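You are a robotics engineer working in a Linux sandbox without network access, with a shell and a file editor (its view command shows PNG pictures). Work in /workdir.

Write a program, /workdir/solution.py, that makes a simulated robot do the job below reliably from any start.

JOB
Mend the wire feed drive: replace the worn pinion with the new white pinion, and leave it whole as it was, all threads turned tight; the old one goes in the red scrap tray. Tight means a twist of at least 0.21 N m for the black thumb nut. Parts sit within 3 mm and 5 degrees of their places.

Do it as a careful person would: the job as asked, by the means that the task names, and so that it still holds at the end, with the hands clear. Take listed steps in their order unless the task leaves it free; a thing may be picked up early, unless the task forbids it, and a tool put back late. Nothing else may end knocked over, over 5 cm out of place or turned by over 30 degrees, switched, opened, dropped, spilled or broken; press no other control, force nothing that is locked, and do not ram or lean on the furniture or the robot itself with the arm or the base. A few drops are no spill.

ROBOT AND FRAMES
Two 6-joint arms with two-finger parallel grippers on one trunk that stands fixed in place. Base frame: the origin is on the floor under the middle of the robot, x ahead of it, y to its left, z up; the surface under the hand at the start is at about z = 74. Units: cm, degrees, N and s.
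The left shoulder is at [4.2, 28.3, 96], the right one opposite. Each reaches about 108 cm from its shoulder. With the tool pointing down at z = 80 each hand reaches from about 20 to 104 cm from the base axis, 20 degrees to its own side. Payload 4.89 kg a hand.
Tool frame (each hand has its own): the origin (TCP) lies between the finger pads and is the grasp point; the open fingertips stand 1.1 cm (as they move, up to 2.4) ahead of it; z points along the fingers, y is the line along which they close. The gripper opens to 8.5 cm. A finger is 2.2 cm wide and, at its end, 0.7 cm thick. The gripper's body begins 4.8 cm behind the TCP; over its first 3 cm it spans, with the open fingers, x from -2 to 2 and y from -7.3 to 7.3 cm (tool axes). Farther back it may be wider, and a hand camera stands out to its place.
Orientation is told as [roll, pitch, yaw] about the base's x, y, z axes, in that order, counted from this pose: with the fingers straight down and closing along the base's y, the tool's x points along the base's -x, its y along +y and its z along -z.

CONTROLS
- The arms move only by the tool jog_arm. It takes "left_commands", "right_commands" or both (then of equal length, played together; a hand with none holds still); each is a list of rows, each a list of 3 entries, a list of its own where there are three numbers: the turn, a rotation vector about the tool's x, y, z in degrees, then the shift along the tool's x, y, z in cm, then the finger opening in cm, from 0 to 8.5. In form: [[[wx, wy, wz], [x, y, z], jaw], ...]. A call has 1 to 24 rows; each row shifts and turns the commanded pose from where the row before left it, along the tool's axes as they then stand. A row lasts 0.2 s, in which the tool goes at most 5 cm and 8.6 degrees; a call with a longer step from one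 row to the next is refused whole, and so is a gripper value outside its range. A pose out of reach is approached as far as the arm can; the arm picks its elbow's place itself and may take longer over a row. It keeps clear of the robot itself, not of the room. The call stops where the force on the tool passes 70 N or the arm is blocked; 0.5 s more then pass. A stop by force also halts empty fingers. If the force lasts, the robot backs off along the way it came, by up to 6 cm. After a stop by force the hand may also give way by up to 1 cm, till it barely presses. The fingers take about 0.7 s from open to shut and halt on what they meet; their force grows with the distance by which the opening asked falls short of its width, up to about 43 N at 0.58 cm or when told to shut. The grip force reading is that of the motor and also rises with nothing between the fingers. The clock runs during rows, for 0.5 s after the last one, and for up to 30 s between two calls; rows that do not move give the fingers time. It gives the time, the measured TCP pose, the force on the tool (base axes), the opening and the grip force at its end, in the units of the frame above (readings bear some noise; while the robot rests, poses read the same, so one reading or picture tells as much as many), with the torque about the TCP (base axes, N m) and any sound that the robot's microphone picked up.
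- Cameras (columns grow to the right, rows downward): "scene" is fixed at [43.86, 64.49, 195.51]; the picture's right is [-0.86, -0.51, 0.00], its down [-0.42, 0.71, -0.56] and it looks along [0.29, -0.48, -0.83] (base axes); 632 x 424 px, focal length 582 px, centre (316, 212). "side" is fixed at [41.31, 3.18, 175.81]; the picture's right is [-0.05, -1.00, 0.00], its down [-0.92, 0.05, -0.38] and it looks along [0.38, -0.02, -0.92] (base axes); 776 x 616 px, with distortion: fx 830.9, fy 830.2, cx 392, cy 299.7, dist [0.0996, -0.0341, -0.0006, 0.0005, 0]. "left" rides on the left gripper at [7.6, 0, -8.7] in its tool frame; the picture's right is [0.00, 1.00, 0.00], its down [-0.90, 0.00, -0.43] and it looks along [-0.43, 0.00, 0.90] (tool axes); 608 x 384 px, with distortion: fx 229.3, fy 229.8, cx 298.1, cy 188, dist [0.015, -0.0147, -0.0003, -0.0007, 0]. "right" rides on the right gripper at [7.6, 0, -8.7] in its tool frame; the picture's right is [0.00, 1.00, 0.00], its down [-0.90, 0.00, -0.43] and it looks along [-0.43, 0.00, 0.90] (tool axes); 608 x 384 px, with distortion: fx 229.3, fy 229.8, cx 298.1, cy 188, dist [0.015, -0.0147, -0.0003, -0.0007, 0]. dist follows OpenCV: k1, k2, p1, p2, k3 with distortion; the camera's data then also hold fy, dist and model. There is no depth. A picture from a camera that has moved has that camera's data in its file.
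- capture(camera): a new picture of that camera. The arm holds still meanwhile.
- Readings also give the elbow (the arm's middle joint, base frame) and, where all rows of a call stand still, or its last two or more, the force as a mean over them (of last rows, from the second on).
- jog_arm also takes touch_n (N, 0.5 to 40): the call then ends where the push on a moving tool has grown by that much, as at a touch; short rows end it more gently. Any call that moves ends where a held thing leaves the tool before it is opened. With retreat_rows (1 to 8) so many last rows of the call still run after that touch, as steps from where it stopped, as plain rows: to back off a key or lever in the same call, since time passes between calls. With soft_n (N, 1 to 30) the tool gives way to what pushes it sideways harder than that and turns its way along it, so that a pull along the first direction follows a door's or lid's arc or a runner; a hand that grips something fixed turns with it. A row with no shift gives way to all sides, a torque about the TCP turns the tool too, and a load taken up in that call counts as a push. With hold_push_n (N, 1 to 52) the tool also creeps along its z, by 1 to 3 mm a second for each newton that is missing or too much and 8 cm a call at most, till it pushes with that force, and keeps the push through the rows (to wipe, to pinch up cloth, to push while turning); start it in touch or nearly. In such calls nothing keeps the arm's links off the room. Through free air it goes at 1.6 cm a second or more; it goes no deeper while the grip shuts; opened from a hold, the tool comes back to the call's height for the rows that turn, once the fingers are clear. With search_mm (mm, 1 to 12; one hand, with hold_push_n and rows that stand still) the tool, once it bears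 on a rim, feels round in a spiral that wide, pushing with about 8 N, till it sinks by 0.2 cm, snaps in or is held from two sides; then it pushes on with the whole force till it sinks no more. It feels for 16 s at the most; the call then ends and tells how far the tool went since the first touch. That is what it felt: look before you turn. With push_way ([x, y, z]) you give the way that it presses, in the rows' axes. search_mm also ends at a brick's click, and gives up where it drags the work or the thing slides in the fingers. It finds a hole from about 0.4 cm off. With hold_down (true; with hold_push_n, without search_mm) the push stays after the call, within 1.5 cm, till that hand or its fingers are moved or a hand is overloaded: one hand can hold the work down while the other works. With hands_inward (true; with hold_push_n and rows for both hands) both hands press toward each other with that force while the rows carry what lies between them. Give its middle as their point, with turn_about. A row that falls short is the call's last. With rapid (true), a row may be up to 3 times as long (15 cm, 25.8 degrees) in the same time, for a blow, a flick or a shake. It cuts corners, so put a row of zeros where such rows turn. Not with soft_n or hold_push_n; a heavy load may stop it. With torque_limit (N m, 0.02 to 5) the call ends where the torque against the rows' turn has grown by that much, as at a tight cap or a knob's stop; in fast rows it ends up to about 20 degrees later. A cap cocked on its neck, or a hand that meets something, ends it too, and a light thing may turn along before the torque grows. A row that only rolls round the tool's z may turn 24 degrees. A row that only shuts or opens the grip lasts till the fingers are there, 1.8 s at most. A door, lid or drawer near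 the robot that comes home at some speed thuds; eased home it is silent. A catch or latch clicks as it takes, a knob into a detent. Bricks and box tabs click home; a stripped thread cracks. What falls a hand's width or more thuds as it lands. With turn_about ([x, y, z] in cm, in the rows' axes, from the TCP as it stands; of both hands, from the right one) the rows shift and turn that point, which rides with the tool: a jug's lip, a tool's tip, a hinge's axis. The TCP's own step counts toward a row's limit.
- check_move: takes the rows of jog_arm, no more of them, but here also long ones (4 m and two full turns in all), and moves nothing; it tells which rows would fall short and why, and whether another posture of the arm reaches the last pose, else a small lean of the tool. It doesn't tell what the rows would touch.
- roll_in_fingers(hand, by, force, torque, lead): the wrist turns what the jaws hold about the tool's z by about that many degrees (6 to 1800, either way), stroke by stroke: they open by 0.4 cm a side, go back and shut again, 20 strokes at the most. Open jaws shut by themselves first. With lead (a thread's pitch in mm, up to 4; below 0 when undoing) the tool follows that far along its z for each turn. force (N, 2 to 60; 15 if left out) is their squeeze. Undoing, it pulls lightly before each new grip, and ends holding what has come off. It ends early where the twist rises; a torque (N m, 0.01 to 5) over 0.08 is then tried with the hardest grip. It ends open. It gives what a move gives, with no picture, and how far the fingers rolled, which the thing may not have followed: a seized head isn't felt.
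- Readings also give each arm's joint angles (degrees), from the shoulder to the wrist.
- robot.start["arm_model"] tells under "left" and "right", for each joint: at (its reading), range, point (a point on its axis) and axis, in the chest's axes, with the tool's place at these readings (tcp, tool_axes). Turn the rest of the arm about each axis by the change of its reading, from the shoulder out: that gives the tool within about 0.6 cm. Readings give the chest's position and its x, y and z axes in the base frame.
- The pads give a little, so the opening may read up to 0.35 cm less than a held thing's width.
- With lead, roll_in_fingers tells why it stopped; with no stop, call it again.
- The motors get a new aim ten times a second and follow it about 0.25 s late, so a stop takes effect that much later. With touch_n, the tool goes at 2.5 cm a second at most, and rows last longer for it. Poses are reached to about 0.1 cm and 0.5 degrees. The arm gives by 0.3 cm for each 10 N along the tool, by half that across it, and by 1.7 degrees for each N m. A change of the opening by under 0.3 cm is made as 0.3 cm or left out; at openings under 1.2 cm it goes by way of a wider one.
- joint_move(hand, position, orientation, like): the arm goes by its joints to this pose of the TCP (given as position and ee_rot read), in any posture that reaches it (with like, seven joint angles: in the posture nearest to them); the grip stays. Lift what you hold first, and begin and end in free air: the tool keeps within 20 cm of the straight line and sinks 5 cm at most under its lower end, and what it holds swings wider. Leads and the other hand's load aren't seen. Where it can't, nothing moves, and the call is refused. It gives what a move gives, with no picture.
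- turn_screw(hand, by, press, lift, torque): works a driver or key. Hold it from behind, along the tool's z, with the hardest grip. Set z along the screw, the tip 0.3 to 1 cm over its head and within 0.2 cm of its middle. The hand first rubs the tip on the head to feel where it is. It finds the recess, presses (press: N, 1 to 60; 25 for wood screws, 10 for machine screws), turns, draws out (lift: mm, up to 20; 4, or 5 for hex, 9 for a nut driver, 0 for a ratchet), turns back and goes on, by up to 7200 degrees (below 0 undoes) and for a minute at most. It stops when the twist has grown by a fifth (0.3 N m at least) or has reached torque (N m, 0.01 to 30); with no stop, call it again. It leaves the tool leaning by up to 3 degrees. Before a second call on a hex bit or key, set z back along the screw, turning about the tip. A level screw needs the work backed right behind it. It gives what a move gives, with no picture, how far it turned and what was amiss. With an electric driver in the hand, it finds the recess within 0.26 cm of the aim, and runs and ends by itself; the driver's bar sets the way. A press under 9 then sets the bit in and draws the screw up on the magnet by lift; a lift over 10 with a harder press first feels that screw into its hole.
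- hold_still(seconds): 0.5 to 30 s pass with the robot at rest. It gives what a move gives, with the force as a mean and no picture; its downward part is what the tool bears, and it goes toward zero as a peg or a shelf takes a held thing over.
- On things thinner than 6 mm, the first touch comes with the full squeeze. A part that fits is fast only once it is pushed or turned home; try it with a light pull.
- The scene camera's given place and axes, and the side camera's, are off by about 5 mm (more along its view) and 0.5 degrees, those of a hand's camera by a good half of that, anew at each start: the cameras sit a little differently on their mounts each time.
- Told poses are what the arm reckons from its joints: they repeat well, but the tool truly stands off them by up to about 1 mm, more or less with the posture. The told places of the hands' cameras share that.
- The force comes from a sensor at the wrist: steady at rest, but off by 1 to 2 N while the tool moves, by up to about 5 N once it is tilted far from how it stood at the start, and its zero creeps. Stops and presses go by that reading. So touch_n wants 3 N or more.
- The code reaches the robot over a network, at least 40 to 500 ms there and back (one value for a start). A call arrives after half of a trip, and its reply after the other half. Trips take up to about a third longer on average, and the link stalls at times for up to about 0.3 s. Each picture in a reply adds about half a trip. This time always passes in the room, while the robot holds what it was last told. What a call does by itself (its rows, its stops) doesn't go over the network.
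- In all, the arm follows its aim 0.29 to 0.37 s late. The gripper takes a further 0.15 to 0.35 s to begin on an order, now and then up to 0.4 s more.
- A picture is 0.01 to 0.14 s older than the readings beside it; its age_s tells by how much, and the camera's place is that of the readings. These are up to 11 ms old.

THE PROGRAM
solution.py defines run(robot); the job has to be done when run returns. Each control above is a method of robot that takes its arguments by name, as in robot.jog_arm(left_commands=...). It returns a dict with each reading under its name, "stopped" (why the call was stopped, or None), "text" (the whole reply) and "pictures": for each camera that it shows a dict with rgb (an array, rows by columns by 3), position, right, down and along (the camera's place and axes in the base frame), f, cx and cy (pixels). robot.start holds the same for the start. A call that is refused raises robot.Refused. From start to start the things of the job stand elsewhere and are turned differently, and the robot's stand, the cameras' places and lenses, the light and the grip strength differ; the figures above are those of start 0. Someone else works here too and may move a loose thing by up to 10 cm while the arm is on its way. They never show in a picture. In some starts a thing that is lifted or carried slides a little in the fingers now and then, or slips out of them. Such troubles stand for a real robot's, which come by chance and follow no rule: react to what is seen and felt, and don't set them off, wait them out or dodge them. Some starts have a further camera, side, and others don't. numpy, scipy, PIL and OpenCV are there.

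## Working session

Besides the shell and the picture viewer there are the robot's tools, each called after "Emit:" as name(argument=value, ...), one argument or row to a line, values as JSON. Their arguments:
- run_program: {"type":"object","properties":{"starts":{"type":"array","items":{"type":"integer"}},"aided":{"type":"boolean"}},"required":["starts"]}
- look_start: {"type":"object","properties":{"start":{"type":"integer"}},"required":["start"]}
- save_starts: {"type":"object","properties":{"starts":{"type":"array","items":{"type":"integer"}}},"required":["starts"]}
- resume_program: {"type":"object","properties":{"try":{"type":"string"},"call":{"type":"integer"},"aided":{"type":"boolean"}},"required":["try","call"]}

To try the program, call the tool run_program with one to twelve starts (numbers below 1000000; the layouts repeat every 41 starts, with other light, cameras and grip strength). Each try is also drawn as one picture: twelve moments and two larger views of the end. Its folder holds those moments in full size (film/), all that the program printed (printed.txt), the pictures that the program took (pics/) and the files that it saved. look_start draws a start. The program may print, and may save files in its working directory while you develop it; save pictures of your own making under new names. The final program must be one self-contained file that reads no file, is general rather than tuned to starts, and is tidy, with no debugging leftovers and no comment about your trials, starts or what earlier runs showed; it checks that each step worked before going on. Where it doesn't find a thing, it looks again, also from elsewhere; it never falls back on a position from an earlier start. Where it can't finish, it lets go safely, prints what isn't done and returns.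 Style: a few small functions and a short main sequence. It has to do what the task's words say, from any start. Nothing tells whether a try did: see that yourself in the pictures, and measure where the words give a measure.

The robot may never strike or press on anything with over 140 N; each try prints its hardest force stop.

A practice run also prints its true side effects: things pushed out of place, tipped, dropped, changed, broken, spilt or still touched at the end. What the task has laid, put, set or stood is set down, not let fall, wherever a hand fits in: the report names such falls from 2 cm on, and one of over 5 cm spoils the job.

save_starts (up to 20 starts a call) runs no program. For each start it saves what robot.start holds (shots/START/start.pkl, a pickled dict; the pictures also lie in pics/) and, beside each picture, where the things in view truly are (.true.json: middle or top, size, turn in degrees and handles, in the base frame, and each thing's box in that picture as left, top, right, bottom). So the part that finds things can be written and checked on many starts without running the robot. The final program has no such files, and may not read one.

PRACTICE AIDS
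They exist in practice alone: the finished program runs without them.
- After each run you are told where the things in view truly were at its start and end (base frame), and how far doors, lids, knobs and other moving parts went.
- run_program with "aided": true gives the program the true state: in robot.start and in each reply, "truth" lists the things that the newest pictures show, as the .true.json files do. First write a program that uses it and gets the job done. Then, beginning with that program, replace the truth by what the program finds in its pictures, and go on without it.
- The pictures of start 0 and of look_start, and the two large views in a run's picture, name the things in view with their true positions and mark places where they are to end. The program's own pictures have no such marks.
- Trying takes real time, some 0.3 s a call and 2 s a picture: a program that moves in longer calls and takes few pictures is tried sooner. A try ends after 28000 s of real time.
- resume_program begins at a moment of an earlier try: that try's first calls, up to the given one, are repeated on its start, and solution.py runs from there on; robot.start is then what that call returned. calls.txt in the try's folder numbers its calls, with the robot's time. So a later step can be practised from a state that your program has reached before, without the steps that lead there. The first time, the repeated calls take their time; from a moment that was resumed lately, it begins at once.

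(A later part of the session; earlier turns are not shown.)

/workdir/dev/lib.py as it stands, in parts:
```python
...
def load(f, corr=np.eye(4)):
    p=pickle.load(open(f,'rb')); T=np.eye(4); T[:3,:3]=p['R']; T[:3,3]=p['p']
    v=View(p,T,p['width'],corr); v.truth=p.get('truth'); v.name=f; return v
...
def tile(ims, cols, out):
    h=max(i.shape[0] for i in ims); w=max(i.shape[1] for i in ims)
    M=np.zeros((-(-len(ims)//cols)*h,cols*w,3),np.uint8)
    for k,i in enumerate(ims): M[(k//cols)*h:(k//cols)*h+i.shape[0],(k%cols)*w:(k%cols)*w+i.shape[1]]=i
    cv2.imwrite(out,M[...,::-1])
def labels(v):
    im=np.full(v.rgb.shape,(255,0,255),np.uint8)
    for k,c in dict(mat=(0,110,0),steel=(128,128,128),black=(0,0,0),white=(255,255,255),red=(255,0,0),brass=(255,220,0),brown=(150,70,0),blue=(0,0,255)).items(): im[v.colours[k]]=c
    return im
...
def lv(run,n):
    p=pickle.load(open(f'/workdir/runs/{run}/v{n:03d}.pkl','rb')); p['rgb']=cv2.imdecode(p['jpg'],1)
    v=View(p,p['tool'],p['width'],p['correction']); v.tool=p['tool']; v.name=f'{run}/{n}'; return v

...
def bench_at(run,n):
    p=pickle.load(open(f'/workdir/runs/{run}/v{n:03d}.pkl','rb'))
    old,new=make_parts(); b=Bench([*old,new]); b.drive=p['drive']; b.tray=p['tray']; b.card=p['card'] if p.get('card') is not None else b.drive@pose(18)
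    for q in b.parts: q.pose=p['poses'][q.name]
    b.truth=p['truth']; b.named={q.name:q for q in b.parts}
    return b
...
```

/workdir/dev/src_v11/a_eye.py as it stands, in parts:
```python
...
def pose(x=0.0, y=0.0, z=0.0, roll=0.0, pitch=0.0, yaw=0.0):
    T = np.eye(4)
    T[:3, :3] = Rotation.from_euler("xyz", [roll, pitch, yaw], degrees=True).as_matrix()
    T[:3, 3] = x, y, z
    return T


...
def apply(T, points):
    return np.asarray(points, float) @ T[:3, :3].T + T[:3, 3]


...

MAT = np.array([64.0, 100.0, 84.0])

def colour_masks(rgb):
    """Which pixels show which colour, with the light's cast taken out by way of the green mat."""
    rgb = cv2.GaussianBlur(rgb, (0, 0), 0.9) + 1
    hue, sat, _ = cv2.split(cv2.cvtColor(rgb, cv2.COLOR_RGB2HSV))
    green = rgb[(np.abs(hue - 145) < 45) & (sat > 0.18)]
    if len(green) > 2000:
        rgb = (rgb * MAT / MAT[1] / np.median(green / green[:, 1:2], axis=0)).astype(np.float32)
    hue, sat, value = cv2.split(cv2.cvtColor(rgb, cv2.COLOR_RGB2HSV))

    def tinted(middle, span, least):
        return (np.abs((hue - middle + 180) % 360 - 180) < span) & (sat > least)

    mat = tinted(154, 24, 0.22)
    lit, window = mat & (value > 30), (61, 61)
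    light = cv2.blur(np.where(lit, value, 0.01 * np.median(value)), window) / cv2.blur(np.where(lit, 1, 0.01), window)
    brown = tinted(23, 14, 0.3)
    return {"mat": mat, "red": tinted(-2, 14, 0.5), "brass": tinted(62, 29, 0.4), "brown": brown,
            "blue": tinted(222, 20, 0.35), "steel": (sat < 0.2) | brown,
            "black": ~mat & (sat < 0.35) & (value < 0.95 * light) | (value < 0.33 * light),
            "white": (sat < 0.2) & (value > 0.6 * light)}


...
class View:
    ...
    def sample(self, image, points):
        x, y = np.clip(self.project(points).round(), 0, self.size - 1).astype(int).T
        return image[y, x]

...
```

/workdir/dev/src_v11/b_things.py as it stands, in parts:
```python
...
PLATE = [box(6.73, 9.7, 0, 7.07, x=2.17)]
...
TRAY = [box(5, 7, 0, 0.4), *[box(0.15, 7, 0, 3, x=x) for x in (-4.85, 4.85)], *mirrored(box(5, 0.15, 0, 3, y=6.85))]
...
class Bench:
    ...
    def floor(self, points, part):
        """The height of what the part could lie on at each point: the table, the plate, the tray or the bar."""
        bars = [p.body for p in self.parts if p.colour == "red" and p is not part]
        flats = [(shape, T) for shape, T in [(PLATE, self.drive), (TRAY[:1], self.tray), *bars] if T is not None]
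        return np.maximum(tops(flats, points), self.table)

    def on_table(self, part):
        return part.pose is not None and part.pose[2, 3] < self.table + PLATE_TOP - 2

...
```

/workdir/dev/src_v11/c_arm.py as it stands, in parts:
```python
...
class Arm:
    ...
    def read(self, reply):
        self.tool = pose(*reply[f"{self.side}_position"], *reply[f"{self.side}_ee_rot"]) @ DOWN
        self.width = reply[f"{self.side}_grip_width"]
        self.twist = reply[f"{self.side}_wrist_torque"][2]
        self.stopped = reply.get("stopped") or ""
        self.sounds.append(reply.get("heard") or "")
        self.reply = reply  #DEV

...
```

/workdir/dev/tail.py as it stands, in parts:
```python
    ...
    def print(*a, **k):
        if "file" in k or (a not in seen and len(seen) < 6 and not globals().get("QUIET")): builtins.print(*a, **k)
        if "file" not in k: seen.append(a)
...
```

```bash
cd /workdir; grep -v "^ *[0-9.]* *\. [lr]" runs/043_start273/log.txt | grep -v "guess\|stroke" | cut -c1-170 | head -40; echo; tail -5 runs/043_start273/printed.txt; echo =====; grep -v "^ *[0-9.]* *\. [lr]" runs/043_start269/log.txt | grep -v "guess\|view\|stroke" | cut -c1-170 | tail -70
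```

```text
   0.0 == find_drive []
   4.7 view 1
   4.7 drive_in [(261, array([76.3 , -0.1 , 74.35,  0.  ,  0.  ,  0.33]))]
   9.7 view 2
  13.3 view 3
  16.9 view 4
  20.3 view 5
  20.3 calibrate [76.94 -0.04 74.    0.    0.    0.01] [ 0.11  0.23  0.47 -0.09 -0.09  0.31] 1937.0544718075446 2380.0720395941908
  27.8 calibrate [76.94 -0.04 73.98  0.    0.    0.01] [ 0.11  0.22  0.49 -0.09 -0.09  0.31] 1937.3801104132592 2380.0797148440433
  30.1 == find_tray []
  37.0 view 6
  37.0 tray [ 79.63 -31.79  73.98   0.     0.     0.46]
  41.5 view 7
  44.9 view 8
  48.0 view 9
  51.4 view 10
  51.4 calibrate [ 80.05 -32.09  73.98   0.     0.     0.15] [-0.19  0.24 -0.05  0.22 -0.08  0.18] 568.0999077774186 849.5201305804223
  51.4 == find ['white pinion']
  60.3 view 11
  62.7 view 12
  64.9 view 13
  66.6 view 14
  66.6 found white pinion [ 5.91 21.45  0.02  0.    0.   19.5 ] tilt 0
  66.6 == take_off ['right thumb nut']
  71.5 view 15
 146.8 unscrewed 2160.39808013738
 148.2 TROUBLE there is no bare place on the table [ -0.07  -3.25  16.38  -0.1   -0.3  134.89]
 150.3 == take_off ['right thumb nut']
 154.8 view 16
 156.6 view 17
 163.0 view 18
 165.0 view 19
 166.8 view 20
 170.1 view 21
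 171.9 view 22
 171.9 found right thumb nut [  -0.43   -2.87   14.22 -163.98   18.52 -179.03] tilt 156
 178.1 view 23
 179.8 view 24
 179.8 turn up right thumb nut 93 [ 76.48  -3.61  88.99  -0.   -30.    48.87] 2.97 [ 0.  0.  0. -0. 60. 90.]
 179.8 TROUBLE there is no bare place on the table [-15.96  -0.03  25.48   0.     0.    -0.41]

there is no bare place on the table
there is no bare place on the table
there is no bare place on the table
there is no bare place on the table
there is no bare place on the table
=====
 280.9 INJECT left thumb nut [-17.85   3.87   4.57]
 280.9 TROUBLE the left thumb nut slipped from the fingers [-17.84   3.86   7.19   0.1    0.1   14.34]
 289.8 == take_off ['left thumb nut']
 294.8 found left thumb nut [-15.66   3.9    0.     0.     0.    -0.16] tilt 0
 294.8 == take_off ['bearing bar']
 311.2 INJECT bearing bar [-24.     4.02   4.52]
 311.2 TROUBLE the bearing bar slipped from the fingers [-23.98   4.02   7.11   0.4    0.1   90.24]
 320.2 == take_off ['bearing bar']
 327.0 found bearing bar [-23.64   3.86   0.     0.     0.   179.43] tilt 0
 327.0 == take_off ['right feed roller']
 351.3 INJECT right feed roller [-7.96 -4.53  8.04]
 351.3 TROUBLE the right feed roller slipped from the fingers [-7.96 -4.53 11.95  0.1   0.1  90.04]
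 357.4 == take_off ['right feed roller']
 363.5 found right feed roller [ -7.9   -4.47   2.42 180.     0.   179.84] tilt 180
 363.5 == take_off ['left feed roller']
 399.2 set down left feed roller height 0.03
 402.2 == take_off ['left feed roller']
 409.6 found left feed roller [-15.92  14.11   0.01   0.     0.    -0.16] tilt 0
 409.6 == take_off ['wire guide']
 438.1 set down wire guide height 0.04
 441.0 == take_off ['wire guide']
 446.4 found wire guide [-15.98  -6.02  -0.     0.     0.    -0.03] tilt 0
 446.4 == take_off ['cap']
 464.4 INJECT cap [-23.97  15.88   4.39]
 464.4 TROUBLE the cap slipped from the fingers [-23.97  15.95   6.91   0.     0.4   90.04]
 473.6 == take_off ['cap']
 480.5 found cap [-21.25  14.65  -0.01   0.     0.    -0.16] tilt 0
 480.5 == take_off ['worn pinion']
 498.8 INJECT worn pinion [-21.2   -6.52   4.5 ]
 498.8 TROUBLE the worn pinion slipped from the fingers [-21.2   -6.47   8.09  -0.1    0.1   90.44]
 507.0 == take_off ['worn pinion']
 513.9 found worn pinion [-21.28  -6.51  -0.     0.     0.    -0.16] tilt 0
 513.9 == put_on ['white pinion']
 523.0 found white pinion [ 7.92 25.91 -0.01  0.    0.    9.94] tilt 0
 535.0 TROUBLE the white pinion slipped from the fingers [ 6.22 20.46  7.78 -0.1  -0.1  48.14]
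 538.4 == put_on ['white pinion']
 550.5 found white pinion [ 7.81 25.67  0.    0.    0.    2.75] tilt 0
 568.9 insert white pinion (np.float64(0.0), np.float64(0.0)) height 2.06 
 572.2 insert white pinion (np.float64(0.17), np.float64(0.0)) height 2.6 
 575.8 insert white pinion (np.float64(0.08500000000000002), np.float64(0.14722431864335458)) height 2.29 
 580.9 insert white pinion (np.float64(-0.08499999999999996), np.float64(0.14722431864335458)) height 0.01 
 584.0 == put_on ['white pinion']
 589.9 found white pinion [-0.03 -0.01  7.15  0.    0.   14.41] tilt 0
 589.9 == put_on ['cap']
 605.7 found cap [-21.27  14.63  -0.01   0.     0.    -0.16] tilt 0
 622.8 insert cap (np.float64(0.0), np.float64(0.0)) height 0.14 
 624.9 cap ['', '', 'snap'] 0.01779703676737654
 628.2 == put_on ['cap']
 634.2 found cap [-0.04 -0.01  9.09  0.    0.    0.  ] tilt 0
 634.2 == put_on ['wire guide']
 640.6 found wire guide [-15.97  -6.02  -0.02   0.     0.    -0.06] tilt 0
 651.1 INJECT wire guide [-9.84 -4.15  4.5 ]
 651.1 TROUBLE the wire guide slipped from the fingers [-9.84 -4.15  7.53  0.    0.    0.04]
 656.6 == put_on ['wire guide']
 668.2 found wire guide [-14.46  -5.53  -0.     0.     0.     1.77] tilt 0
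 678.9 INJECT wire guide [-4.49 -2.44  9.33]
 678.9 TROUBLE the wire guide slipped from the fingers [-4.52 -2.44 12.38  0.1   0.1   0.74]
 684.7 == put_on ['wire guide']
 715.2 TROUBLE the left hand did not find the wire guide [ -8.46 -14.34  25.31  -0.2   -0.3    0.04]
 717.8 == hand_over ['wire guide']
 758.5 TROUBLE the right hand did not find the wire guide [-8.62 14.75 25.29  0.4  -0.3   0.04]
 761.1 == put_on ['wire guide']
 798.5 TROUBLE the left hand did not find the wire guide [ -8.29 -14.35  25.34  -0.3   -0.5    0.34]
 801.1 == hand_over ['wire guide']
 843.5 TROUBLE the right hand did not find the wire guide [-8.48 14.65 25.34  0.3  -0.3   0.04]
 846.1 == put_on ['wire guide']
 878.4 TROUBLE the left hand did not find the wire guide [ -8.56 -14.4   25.43  -0.2   -0.2   -0.16]
 881.0 == hand_over ['wire guide']
 920.5 TROUBLE the right hand did not find the wire guide [-8.45 14.67 25.51  0.4  -0.5  -0.06]
 930.2 END 7
```

```bash
cd /workdir/dev; cat > t31.py <<'E'
from lib import *
run,n='043_start273',15
b=bench_at(run,n); v=lv(run,n)
v2=lv('043_start269',int(sys.argv[1]))
tile([v.rgb.astype(np.uint8),labels(v),v2.rgb.astype(np.uint8),labels(v2)],2,'/workdir/v/a.png')
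patch = np.mgrid[-3:3.1:0.3, -3:3.1:0.3, 0:1].reshape(3, -1).T
for x in range(-28,-13,2):
    print(x,[int((~v.sample(v.colours['mat'],apply(b.drive@pose(x,y),patch))).sum()) for y in range(-24,33,2)])
rgb=cv2.GaussianBlur(v.rgb,(0,0),0.9)+1
hue,sat,val=cv2.split(cv2.cvtColor(rgb,cv2.COLOR_RGB2HSV)); g=(np.abs(hue-145)<45)&(sat>.18)
print(g.mean(),np.median(rgb[g],axis=0),np.percentile(hue[g],[1,10,50,90,99]),np.percentile(sat[g],[1,10,50,90,99]))
E
awk '$1>=678 && $1<=716' ../runs/043_start269/log.txt | cut -c1-170
```

```text
 678.9       . l [67.62 -5.53 77.05  0.2   0.2   2.  ] w 1.8 F [-0.1, -0.2, 0.7] T 0.0   
 678.9 INJECT wire guide [-4.49 -2.44  9.33]
 678.9 TROUBLE the wire guide slipped from the fingers [-4.52 -2.44 12.38  0.1   0.1   0.74]
 683.3       . l [77.58 -2.49 86.4   0.1   0.1   0.9 ] w 3.89 F [0.5, -0.3, 0.8] T -0.04   
 684.7       . l [77.59 -2.46 91.56  0.1   0.1   0.9 ] w 3.89 F [0.1, -0.3, 0.5] T -0.03   
 684.7 == put_on ['wire guide']
 686.4       . l [77.67  2.54 91.5  -0.4   0.1   0.2 ] w 8.5 F [0.9, -0.9, 0.4] T -0.03   
 686.4 view 57
 688.7       . l [77.54 -7.48 91.45  0.1   0.   -0.3 ] w 8.5 F [0.4, 0.0, 0.9] T -0.01   
 688.7 view 58
 688.7   guess wire guide score -42 found 0.29 n -15 colour 0.00 tilt 0 [ 3.45  0.06  7.62  0.    0.   -1.03] of 1
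 688.7   guess truth brass wire guide [-8.21 -3.35  3.59] yaw -87.0 tilt 0
 692.4       . l [70.06 -0.11 99.49  0.   -0.2   0.2 ] w 8.5 F [0.6, -0.7, 0.4] T -0.05   
 692.4 view 59
 695.4       . l [83.99 17.04 99.61  0.   -0.2   0.2 ] w 8.5 F [0.1, -0.8, 0.8] T -0.02   
 695.4 view 60
 697.9       . l [83.93  0.99 99.42 -0.   -0.3   0.2 ] w 8.5 F [0.1, 0.1, 1.0] T -0.02   
 697.9 view 61
 701.4       . l [58.05 15.92 99.5  -0.1  -0.1   0.2 ] w 8.5 F [0.5, -0.8, 0.2] T -0.02   
 701.4 view 62
 704.9       . l [ 58.15 -16.1   99.49   0.     0.     0.2 ] w 8.5 F [0.2, 0.2, 0.3] T 0.0   
 704.9 view 63
 709.4       . l [72.   35.93 99.47 -0.1   0.    0.2 ] w 8.5 F [-0.2, -1.3, 0.1] T -0.03   
 709.4 view 64
 713.7       . l [ 72.09 -16.04  99.39  -0.1   -0.1    0.2 ] w 8.5 F [0.2, 0.0, 0.7] T -0.02   
 713.7 view 65
 715.2       . l [ 73.68 -14.39  99.32  -0.2   -0.3    0.2 ] w 8.5 F [-0.4, -0.3, 0.6] T -0.03   
 715.2 view 66
 715.2 TROUBLE the left hand did not find the wire guide [ -8.46 -14.34  25.31  -0.2   -0.3    0.04]
```

```bash
cd /workdir/dev; python t31.py 57
```

```text
-28 [441, 441, 441, 441, 441, 441, 441, 441, 441, 441, 441, 441, 441, 441, 441, 441, 441, 441, 441, 441, 441, 441, 441, 441, 441, 441, 441, 441, 441]
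-26 [441, 441, 441, 441, 441, 441, 441, 441, 441, 441, 441, 441, 441, 441, 441, 441, 441, 441, 441, 441, 441, 441, 441, 441, 441, 441, 441, 441, 441]
-24 [441, 441, 441, 441, 441, 441, 441, 441, 441, 441, 441, 441, 441, 441, 441, 441, 441, 441, 441, 441, 441, 441, 441, 441, 441, 441, 441, 441, 441]
-22 [441, 441, 441, 441, 441, 441, 441, 441, 441, 441, 441, 441, 441, 441, 441, 441, 441, 441, 441, 441, 441, 441, 441, 441, 441, 441, 441, 441, 441]
-20 [441, 441, 441, 441, 441, 441, 441, 441, 441, 441, 441, 441, 441, 441, 441, 441, 441, 441, 441, 441, 441, 441, 441, 441, 441, 441, 441, 441, 441]
-18 [441, 441, 441, 441, 441, 441, 441, 441, 441, 441, 441, 441, 441, 441, 441, 441, 441, 441, 441, 441, 441, 441, 441, 441, 441, 441, 441, 441, 441]
-16 [441, 441, 441, 441, 441, 441, 441, 441, 441, 441, 441, 441, 441, 441, 441, 441, 441, 441, 441, 441, 441, 441, 441, 441, 441, 441, 441, 441, 441]
-14 [441, 441, 441, 441, 441, 441, 441, 441, 441, 441, 441, 441, 441, 441, 441, 441, 441, 441, 441, 441, 441, 441, 441, 441, 441, 441, 441, 441, 441]
0.003910533168859649 [51.956 65.301 46.036] [100.022 100.159 101.177 141.36  169.619] [0.193 0.224 0.299 0.317 0.326]
```

View /workdir/v/a.png

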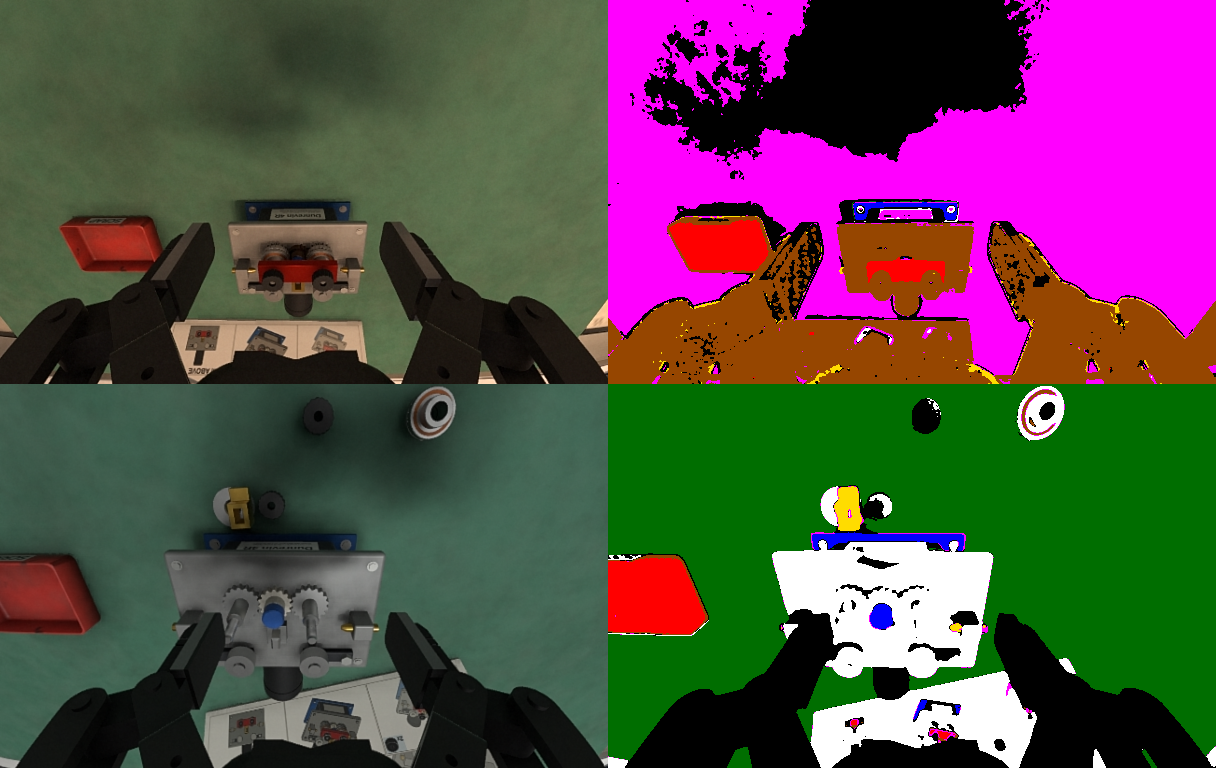

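Emit:
save_starts(
  starts=[1000,1001,1002,1003,1004,1005,1006,1007,1008,1009,1010,1011,1012,1013,1014,1015,1016,1017,1018,1019],
)

```text
shots/1000: start.pkl, pics/000_scene.true.json, pics/000_right.true.json, pics/000_left.true.json, pics/000_side.true.json
shots/1001: start.pkl, pics/000_scene.true.json, pics/000_right.true.json, pics/000_left.true.json, pics/000_side.true.json
shots/1002: start.pkl, pics/000_scene.true.json, pics/000_right.true.json, pics/000_left.true.json, pics/000_side.true.json
shots/1003: start.pkl, pics/000_scene.true.json, pics/000_right.true.json, pics/000_left.true.json, pics/000_side.true.json
shots/1004: start.pkl, pics/000_scene.true.json, pics/000_right.true.json, pics/000_left.true.json, pics/000_side.true.json
shots/1005: start.pkl, pics/000_scene.true.json, pics/000_right.true.json, pics/000_left.true.json, pics/000_side.true.json
shots/1006: start.pkl, pics/000_scene.true.json, pics/000_right.true.json, pics/000_left.true.json, pics/000_side.true.json
shots/1007: start.pkl, pics/000_scene.true.json, pics/000_right.true.json, pics/000_left.true.json, pics/000_side.true.json
shots/1008: start.pkl, pics/000_scene.true.json, pics/000_right.true.json, pics/000_left.true.json, pics/000_side.true.json
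shots/1009: start.pkl, pics/000_scene.true.json, pics/000_right.true.json, pics/000_left.true.json, pics/000_side.true.json
shots/1010: start.pkl, pics/000_scene.true.json, pics/000_right.true.json, pics/000_left.true.json, pics/000_side.true.json
shots/1011: start.pkl, pics/000_scene.true.json, pics/000_right.true.json, pics/000_left.true.json, pics/000_side.true.json
shots/1012: start.pkl, pics/000_scene.true.json, pics/000_right.true.json, pics/000_left.true.json, pics/000_side.true.json
shots/1013: start.pkl, pics/000_scene.true.json, pics/000_right.true.json, pics/000_left.true.json, pics/000_side.true.json
shots/1014: start.pkl, pics/000_scene.true.json, pics/000_right.true.json, pics/000_left.true.json, pics/000_side.true.json
shots/1015: start.pkl, pics/000_scene.true.json, pics/000_right.true.json, pics/000_left.true.json, pics/000_side.true.json
shots/1016: start.pkl, pics/000_scene.true.json, pics/000_right.true.json, pics/000_left.true.json, pics/000_side.true.json
shots/1017: start.pkl, pics/000_scene.true.json, pics/000_right.true.json, pics/000_left.true.json, pics/000_side.true.json
shots/1018: start.pkl, pics/000_scene.true.json, pics/000_right.true.json, pics/000_left.true.json, pics/000_side.true.json
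shots/1019: start.pkl, pics/000_scene.true.json, pics/000_right.true.json, pics/000_left.true.json, pics/000_side.true.json
```

```bash
cd /workdir; ls shots | wc -l; ls shots/1000 shots/1000/pics; python -c "print([n for n in range(1000,1300) if n%41==40])"
```

```text
60
shots/1000:
pics
start.pkl

shots/1000/pics:
000_left.json
000_left.png
000_left.true.json
000_right.json
000_right.png
000_right.true.json
000_scene.json
000_scene.png
000_scene.true.json
000_side.json
000_side.png
000_side.true.json
[1024, 1065, 1106, 1147, 1188, 1229, 1270]
```

Emit:
save_starts(
  starts=[1025,1026,1027,1028,1029,1030,1031,1032,1033,1034,1035,1036,1037,1038,1039,1040,1041,1042,1043,1044],
)

```text
shots/1025: start.pkl, pics/000_scene.true.json, pics/000_right.true.json, pics/000_left.true.json, pics/000_side.true.json
shots/1026: start.pkl, pics/000_scene.true.json, pics/000_right.true.json, pics/000_left.true.json, pics/000_side.true.json
shots/1027: start.pkl, pics/000_scene.true.json, pics/000_right.true.json, pics/000_left.true.json, pics/000_side.true.json
shots/1028: start.pkl, pics/000_scene.true.json, pics/000_right.true.json, pics/000_left.true.json, pics/000_side.true.json
shots/1029: start.pkl, pics/000_scene.true.json, pics/000_right.true.json, pics/000_left.true.json, pics/000_side.true.json
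shots/1030: start.pkl, pics/000_scene.true.json, pics/000_right.true.json, pics/000_left.true.json, pics/000_side.true.json
shots/1031: start.pkl, pics/000_scene.true.json, pics/000_right.true.json, pics/000_left.true.json, pics/000_side.true.json
shots/1032: start.pkl, pics/000_scene.true.json, pics/000_right.true.json, pics/000_left.true.json, pics/000_side.true.json
shots/1033: start.pkl, pics/000_scene.true.json, pics/000_right.true.json, pics/000_left.true.json, pics/000_side.true.json
shots/1034: start.pkl, pics/000_scene.true.json, pics/000_right.true.json, pics/000_left.true.json, pics/000_side.true.json
shots/1035: start.pkl, pics/000_scene.true.json, pics/000_right.true.json, pics/000_left.true.json, pics/000_side.true.json
shots/1036: start.pkl, pics/000_scene.true.json, pics/000_right.true.json, pics/000_left.true.json, pics/000_side.true.json
shots/1037: start.pkl, pics/000_scene.true.json, pics/000_right.true.json, pics/000_left.true.json, pics/000_side.true.json
shots/1038: start.pkl, pics/000_scene.true.json, pics/000_right.true.json, pics/000_left.true.json, pics/000_side.true.json
shots/1039: start.pkl, pics/000_scene.true.json, pics/000_right.true.json, pics/000_left.true.json, pics/000_side.true.json
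shots/1040: start.pkl, pics/000_scene.true.json, pics/000_right.true.json, pics/000_left.true.json, pics/000_side.true.json
shots/1041: start.pkl, pics/000_scene.true.json, pics/000_right.true.json, pics/000_left.true.json, pics/000_side.true.json
shots/1042: start.pkl, pics/000_scene.true.json, pics/000_right.true.json, pics/000_left.true.json, pics/000_side.true.json
shots/1043: start.pkl, pics/000_scene.true.json, pics/000_right.true.json, pics/000_left.true.json, pics/000_side.true.json
shots/1044: start.pkl, pics/000_scene.true.json, pics/000_right.true.json, pics/000_left.true.json, pics/000_side.true.json
```

Emit:
save_starts(
  starts=[1045,1046,1047,1048,1049,1050,1051,1052,1053,1054,1055,1056,1057,1058,1059,1060,1061,1062,1063,1064],
)

```text
shots/1045: start.pkl, pics/000_scene.true.json, pics/000_right.true.json, pics/000_left.true.json, pics/000_side.true.json
shots/1046: start.pkl, pics/000_scene.true.json, pics/000_right.true.json, pics/000_left.true.json, pics/000_side.true.json
shots/1047: start.pkl, pics/000_scene.true.json, pics/000_right.true.json, pics/000_left.true.json, pics/000_side.true.json
shots/1048: start.pkl, pics/000_scene.true.json, pics/000_right.true.json, pics/000_left.true.json, pics/000_side.true.json
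shots/1049: start.pkl, pics/000_scene.true.json, pics/000_right.true.json, pics/000_left.true.json, pics/000_side.true.json
shots/1050: start.pkl, pics/000_scene.true.json, pics/000_right.true.json, pics/000_left.true.json, pics/000_side.true.json
shots/1051: start.pkl, pics/000_scene.true.json, pics/000_right.true.json, pics/000_left.true.json, pics/000_side.true.json
shots/1052: start.pkl, pics/000_scene.true.json, pics/000_right.true.json, pics/000_left.true.json, pics/000_side.true.json
shots/1053: start.pkl, pics/000_scene.true.json, pics/000_right.true.json, pics/000_left.true.json, pics/000_side.true.json
shots/1054: start.pkl, pics/000_scene.true.json, pics/000_right.true.json, pics/000_left.true.json, pics/000_side.true.json
shots/1055: start.pkl, pics/000_scene.true.json, pics/000_right.true.json, pics/000_left.true.json, pics/000_side.true.json
shots/1056: start.pkl, pics/000_scene.true.json, pics/000_right.true.json, pics/000_left.true.json, pics/000_side.true.json
shots/1057: start.pkl, pics/000_scene.true.json, pics/000_right.true.json, pics/000_left.true.json, pics/000_side.true.json
shots/1058: start.pkl, pics/000_scene.true.json, pics/000_right.true.json, pics/000_left.true.json, pics/000_side.true.json
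shots/1059: start.pkl, pics/000_scene.true.json, pics/000_right.true.json, pics/000_left.true.json, pics/000_side.true.json
shots/1060: start.pkl, pics/000_scene.true.json, pics/000_right.true.json, pics/000_left.true.json, pics/000_side.true.json
shots/1061: start.pkl, pics/000_scene.true.json, pics/000_right.true.json, pics/000_left.true.json, pics/000_side.true.json
shots/1062: start.pkl, pics/000_scene.true.json, pics/000_right.true.json, pics/000_left.true.json, pics/000_side.true.json
shots/1063: start.pkl, pics/000_scene.true.json, pics/000_right.true.json, pics/000_left.true.json, pics/000_side.true.json
shots/1064: start.pkl, pics/000_scene.true.json, pics/000_right.true.json, pics/000_left.true.json, pics/000_side.true.json
```

Emit:
save_starts(
  starts=[1066,1067,1068,1069,1070,1071,1072,1073,1074,1075,1076,1077,1078,1079,1080,1081,1082,1083,1084,1085],
)

```text
shots/1066: start.pkl, pics/000_scene.true.json, pics/000_right.true.json, pics/000_left.true.json, pics/000_side.true.json
shots/1067: start.pkl, pics/000_scene.true.json, pics/000_right.true.json, pics/000_left.true.json, pics/000_side.true.json
shots/1068: start.pkl, pics/000_scene.true.json, pics/000_right.true.json, pics/000_left.true.json, pics/000_side.true.json
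shots/1069: start.pkl, pics/000_scene.true.json, pics/000_right.true.json, pics/000_left.true.json, pics/000_side.true.json
shots/1070: start.pkl, pics/000_scene.true.json, pics/000_right.true.json, pics/000_left.true.json, pics/000_side.true.json
shots/1071: start.pkl, pics/000_scene.true.json, pics/000_right.true.json, pics/000_left.true.json, pics/000_side.true.json
shots/1072: start.pkl, pics/000_scene.true.json, pics/000_right.true.json, pics/000_left.true.json, pics/000_side.true.json
shots/1073: start.pkl, pics/000_scene.true.json, pics/000_right.true.json, pics/000_left.true.json, pics/000_side.true.json
shots/1074: start.pkl, pics/000_scene.true.json, pics/000_right.true.json, pics/000_left.true.json, pics/000_side.true.json
shots/1075: start.pkl, pics/000_scene.true.json, pics/000_right.true.json, pics/000_left.true.json, pics/000_side.true.json
shots/1076: start.pkl, pics/000_scene.true.json, pics/000_right.true.json, pics/000_left.true.json, pics/000_side.true.json
shots/1077: start.pkl, pics/000_scene.true.json, pics/000_right.true.json, pics/000_left.true.json, pics/000_side.true.json
shots/1078: start.pkl, pics/000_scene.true.json, pics/000_right.true.json, pics/000_left.true.json, pics/000_side.true.json
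shots/1079: start.pkl, pics/000_scene.true.json, pics/000_right.true.json, pics/000_left.true.json, pics/000_side.true.json
shots/1080: start.pkl, pics/000_scene.true.json, pics/000_right.true.json, pics/000_left.true.json, pics/000_side.true.json
shots/1081: start.pkl, pics/000_scene.true.json, pics/000_right.true.json, pics/000_left.true.json, pics/000_side.true.json
shots/1082: start.pkl, pics/000_scene.true.json, pics/000_right.true.json, pics/000_left.true.json, pics/000_side.true.json
shots/1083: start.pkl, pics/000_scene.true.json, pics/000_right.true.json, pics/000_left.true.json, pics/000_side.true.json
shots/1084: start.pkl, pics/000_scene.true.json, pics/000_right.true.json, pics/000_left.true.json, pics/000_side.true.json
shots/1085: start.pkl, pics/000_scene.true.json, pics/000_right.true.json, pics/000_left.true.json, pics/000_side.true.json
```

Emit:
save_starts(
  starts=[1086,1087,1088,1089,1090,1091,1092,1093,1094,1095,1096,1097,1098,1099,1100,1101,1102,1103,1104,1105],
)

```text
shots/1086: start.pkl, pics/000_scene.true.json, pics/000_right.true.json, pics/000_left.true.json, pics/000_side.true.json
shots/1087: start.pkl, pics/000_scene.true.json, pics/000_right.true.json, pics/000_left.true.json, pics/000_side.true.json
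shots/1088: start.pkl, pics/000_scene.true.json, pics/000_right.true.json, pics/000_left.true.json, pics/000_side.true.json
shots/1089: start.pkl, pics/000_scene.true.json, pics/000_right.true.json, pics/000_left.true.json, pics/000_side.true.json
shots/1090: start.pkl, pics/000_scene.true.json, pics/000_right.true.json, pics/000_left.true.json, pics/000_side.true.json
shots/1091: start.pkl, pics/000_scene.true.json, pics/000_right.true.json, pics/000_left.true.json, pics/000_side.true.json
shots/1092: start.pkl, pics/000_scene.true.json, pics/000_right.true.json, pics/000_left.true.json, pics/000_side.true.json
shots/1093: start.pkl, pics/000_scene.true.json, pics/000_right.true.json, pics/000_left.true.json, pics/000_side.true.json
shots/1094: start.pkl, pics/000_scene.true.json, pics/000_right.true.json, pics/000_left.true.json, pics/000_side.true.json
shots/1095: start.pkl, pics/000_scene.true.json, pics/000_right.true.json, pics/000_left.true.json, pics/000_side.true.json
shots/1096: start.pkl, pics/000_scene.true.json, pics/000_right.true.json, pics/000_left.true.json, pics/000_side.true.json
shots/1097: start.pkl, pics/000_scene.true.json, pics/000_right.true.json, pics/000_left.true.json, pics/000_side.true.json
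shots/1098: start.pkl, pics/000_scene.true.json, pics/000_right.true.json, pics/000_left.true.json, pics/000_side.true.json
shots/1099: start.pkl, pics/000_scene.true.json, pics/000_right.true.json, pics/000_left.true.json, pics/000_side.true.json
shots/1100: start.pkl, pics/000_scene.true.json, pics/000_right.true.json, pics/000_left.true.json, pics/000_side.true.json
shots/1101: start.pkl, pics/000_scene.true.json, pics/000_right.true.json, pics/000_left.true.json, pics/000_side.true.json
shots/1102: start.pkl, pics/000_scene.true.json, pics/000_right.true.json, pics/000_left.true.json, pics/000_side.true.json
shots/1103: start.pkl, pics/000_scene.true.json, pics/000_right.true.json, pics/000_left.true.json, pics/000_side.true.json
shots/1104: start.pkl, pics/000_scene.true.json, pics/000_right.true.json, pics/000_left.true.json, pics/000_side.true.json
shots/1105: start.pkl, pics/000_scene.true.json, pics/000_right.true.json, pics/000_left.true.json, pics/000_side.true.json
```

```bash
cd /workdir/dev; cat > t32.py <<'E'
from lib import *
import re
from PIL import Image
def stats(rgb):
    raw=rgb.astype(np.float32); b=cv2.GaussianBlur(raw,(0,0),0.9)+1
    r,g,bl=b.transpose(2,0,1); k=g*g/(r*bl); m=(k>1.4)&(k<2.8)&(g>20)
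    med=np.median(b[m]/b[m][:,1:2],axis=0)
    noise=np.median(np.abs(raw-cv2.GaussianBlur(raw,(0,0),1.5))[m])
    gr=np.hypot(cv2.Sobel(b[...,1],-1,1,0),cv2.Sobel(b[...,1],-1,0,1)); lap=np.abs(cv2.Laplacian(b[...,1],-1,ksize=3)); e=gr>np.percentile(gr,99)
    return m.mean(),med[0],med[2],np.median(k[m]),np.median(g[m]),noise,np.median(lap[e])/np.median(gr[e])
rows={}
for d in sorted(glob.glob('/workdir/shots/*')):
    s=int(d.split('/')[-1])
    for c in ('left','right'): rows[s,c]=stats(np.array(Image.open(f'{d}/pics/000_{c}.png').convert('RGB')))
for d in sorted(glob.glob('/workdir/runs/0[2-4]*')):
    s=int(d.split('start')[-1])
    for c,n in (('left',1),('right',6)):
        f=f'{d}/v{n:03d}.pkl'
        if os.path.exists(f) and (s,c) not in rows and len(glob.glob(d+'/v*.pkl'))>60: rows[s,c]=stats(cv2.imdecode(pickle.load(open(f,'rb'))['jpg'],1))
pickle.dump(rows,open('light.pkl','wb'))
K=list(rows); A=np.array([rows[k] for k in K]); print(len(K))
A=np.c_[A,A[:,1]/A[:,2],A[:,5]/A[:,4]]
for j,name in enumerate('share r/g b/g green value noise sharp warm relnoise'.split()):
    o=np.argsort(A[:,j]); f=lambda I:' '.join(f'{K[i][0]}{K[i][1][0]}:{A[i,j]:.3g}' for i in I)
    print(f'{name:8s} med {np.median(A[:,j]):.3g}\n   low',f(o[:7]),'\n   high',f(o[::-1][:7]))
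E
python t32.py
```

```text
394
share    med 0.549
   low 10l:0.36 10r:0.384 1102r:0.404 1053l:0.408 1076r:0.411 1102l:0.416 1019r:0.419 
   high 1103l:0.712 1039l:0.693 1067r:0.692 21l:0.684 1069l:0.681 1030l:0.681 1l:0.677
r/g      med 0.688
   low 260l:0.564 1029r:0.593 0r:0.605 1103l:0.618 36l:0.62 21r:0.623 1067r:0.627 
   high 273l:0.839 1025r:0.765 1102l:0.762 236l:0.757 243r:0.755 1032l:0.752 1014r:0.749
b/g      med 0.808
   low 258l:0.681 273l:0.691 261l:0.735 1041l:0.736 227l:0.737 1001l:0.739 1032l:0.741 
   high 1088r:0.914 0r:0.888 1066l:0.886 25l:0.882 39l:0.882 3l:0.88 246r:0.879
green    med 1.8
   low 256r:1.68 264r:1.68 1102l:1.68 1044r:1.68 226r:1.69 21l:1.69 22r:1.7 
   high 260l:2.04 227l:1.99 258l:1.97 1029r:1.95 1104r:1.93 224l:1.93 1001l:1.93
value    med 102
   low 265r:76.4 1063r:77.7 1093r:78.6 1075r:79.7 1092l:80.2 30r:80.7 247l:80.7 
   high 32r:146 1008r:143 1025r:142 258l:142 1068l:141 1094l:135 220r:134
noise    med 0.784
   low 21r:0.465 266r:0.469 38r:0.472 1028r:0.477 242r:0.481 256l:0.493 230l:0.494 
   high 1043l:1.62 1029r:1.6 1039l:1.6 249r:1.57 257l:1.57 260l:1.57 248l:1.56
sharp    med 0.166
   low 219r:0.101 231r:0.106 266r:0.107 238r:0.11 234r:0.11 223r:0.111 218l:0.113 
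   high 1041l:0.26 1096l:0.249 1095l:0.248 1000l:0.247 1014l:0.246 1056l:0.245 1055l:0.245
warm     med 0.851
   low 260l:0.649 0r:0.682 1029r:0.688 1088r:0.691 1103l:0.709 21r:0.717 0l:0.723 
   high 273l:1.21 258l:1.09 1025r:1.02 1032l:1.01 243r:0.994 1041l:0.994 236l:0.993
relnoise med 0.00768
   low 32r:0.00406 242r:0.00434 1047r:0.00435 270l:0.00439 209l:0.0044 264l:0.00443 1008l:0.00455 
   high 265r:0.0204 248l:0.0177 1071r:0.0173 1043l:0.0168 1043r:0.0166 18r:0.0166 39r:0.0165
```

```bash
cd /workdir; python - <<'E'
p='src/a_eye.py'; s=open(p).read()
old='''    hue, sat, _ = cv2.split(cv2.cvtColor(rgb, cv2.COLOR_RGB2HSV))
    green = rgb[(np.abs(hue - 145) < 45) & (sat > 0.18)]
    if len(green) > 2000:
        rgb = (rgb * MAT / MAT[1] / np.median(green / green[:, 1:2], axis=0)).astype(np.float32)
'''
new='''    tints = rgb / rgb[..., 1:2]
    green = tints[tints[..., 0] * tints[..., 2] < 0.7]      # holds in warm and in cold light alike
    if len(green) > 2000:
        rgb = (rgb * MAT / np.median(green, axis=0)).astype(np.float32)
'''
assert old in s; s=s.replace(old,new)
old='MAT = np.array([64.0, 100.0, 84.0])'
assert old in s; s=s.replace(old,'MAT = np.array([0.64, 1.0, 0.84])     # its red, green and blue in white light')
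open(p,'w').write(s)
p='src/b_things.py'; s=open(p).read()
old='''        """The height of what the part could lie on at each point: the table, the plate, the tray or the bar."""
        bars = [p.body for p in self.parts if p.colour == "red" and p is not part]
        flats = [(shape, T) for shape, T in [(PLATE, self.drive), (TRAY[:1], self.tray), *bars] if T is not None]
'''
new='''        """The height of what the part could lie on at each point: the table, the plate, the tray or another part."""
        others = [p.body for p in self.parts if p.colour != part.colour and (p.colour == "red" or self.on_table(p))]
        flats = [(shape, T) for shape, T in [(PLATE, self.drive), (TRAY[:1], self.tray), *others] if T is not None]
'''
assert old in s; open(p,'w').write(s.replace(old,new))
E
grep -n "MAT\b" src/*.py; cd dev; cat > t33.py <<'E'
from lib import *
import random
random.seed(1)
F=glob.glob('/workdir/runs/0[3-4]*/v*.pkl'); random.shuffle(F); rows=[]
for f in F[:1200]:
    rgb=cv2.GaussianBlur(cv2.imdecode(pickle.load(open(f,'rb'))['jpg'],1).astype(np.float32),(0,0),.9)+1
    hue,sat,_=cv2.split(cv2.cvtColor(rgb,cv2.COLOR_RGB2HSV)); t=rgb/rgb[...,1:2]
    a=t[(np.abs(hue-145)<45)&(sat>.18)]; b=t[t[...,0]*t[...,2]<.7]
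    rows.append((np.abs(np.median(a,0)-np.median(b,0)).max() if len(a) else 9,len(a),len(b),f[14:]))
rows.sort(reverse=True)
for r in [r for r in rows if '273' not in r[3]][:8]: print(r)
print(np.percentile([r[0] for r in rows],[50,90,99]),'least mat pixels',sorted(r[2] for r in rows)[:5])
E
python t33.py; python t31.py 57 | head -9 | cut -c1-150; python see.py 043_start269 58 'wire guide' 1 2>&1 | tail -5
```

```text
src/a_eye.py:162:MAT = np.array([0.64, 1.0, 0.84])     # its red, green and blue in white light
src/a_eye.py:171:        rgb = (rgb * MAT / np.median(green, axis=0)).astype(np.float32)
(np.float32(0.00575459), 95311, 111519, '041_start261/v131.pkl')
(np.float32(0.0053691864), 169213, 200701, '039_start258/v040.pkl')
(np.float32(0.0053531528), 129938, 159370, '039_start258/v066.pkl')
(np.float32(0.00481838), 135641, 164044, '039_start258/v093.pkl')
(np.float32(0.0047270656), 163151, 193550, '039_start258/v045.pkl')
(np.float32(0.0044339895), 164165, 193007, '039_start258/v036.pkl')
(np.float32(0.0043890476), 170517, 199205, '039_start258/v037.pkl')
(np.float32(0.0043857098), 142121, 168368, '039_start258/v014.pkl')
[0.    0.001 0.053] least mat pixels [97372, 101110, 102075, 102185, 102612]
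-28 [0, 0, 0, 0, 0, 0, 0, 0, 0, 0, 0, 0, 0, 0, 0, 0, 0, 0, 0, 0, 0, 0, 0, 0, 0, 0, 0, 0, 0]
-26 [0, 0, 0, 0, 0, 0, 0, 0, 0, 0, 0, 0, 0, 0, 0, 0, 0, 0, 0, 0, 0, 0, 0, 0, 0, 0, 0, 0, 0]
-24 [0, 0, 0, 0, 0, 0, 0, 0, 0, 0, 0, 0, 0, 0, 0, 0, 0, 0, 0, 0, 0, 0, 0, 0, 0, 0, 0, 0, 0]
-22 [0, 0, 0, 0, 0, 0, 0, 0, 0, 0, 0, 0, 0, 0, 0, 0, 0, 0, 0, 0, 0, 0, 0, 0, 0, 0, 0, 0, 0]
-20 [0, 0, 0, 0, 0, 0, 0, 0, 0, 0, 0, 0, 0, 0, 0, 0, 0, 0, 0, 0, 0, 0, 0, 0, 0, 0, 0, 0, 0]
-18 [0, 0, 0, 0, 0, 0, 0, 0, 0, 0, 0, 0, 0, 0, 0, 0, 0, 0, 0, 0, 0, 0, 0, 0, 0, 0, 0, 0, 0]
-16 [0, 0, 0, 0, 0, 0, 0, 0, 0, 0, 0, 0, 0, 0, 0, 0, 0, 0, 0, 0, 0, 0, 0, 0, 0, 0, 0, 0, 0]
-14 [0, 0, 0, 0, 0, 0, 0, 0, 0, 0, 0, 0, 0, 0, 0, 0, 0, 0, 0, 0, 0, 0, 0, 0, 0, 0, 0, 0, 0]
0.003910533168859649 [51.956 65.301 46.036] [100.022 100.159 101.177 141.36  169.619] [0.193 0.224 0.299 0.317 0.326]
s88/120 f0.83 u28 c0.91-0.09 t0 [-7.55 -3.36  2.4   0.    0.    3.93]
```

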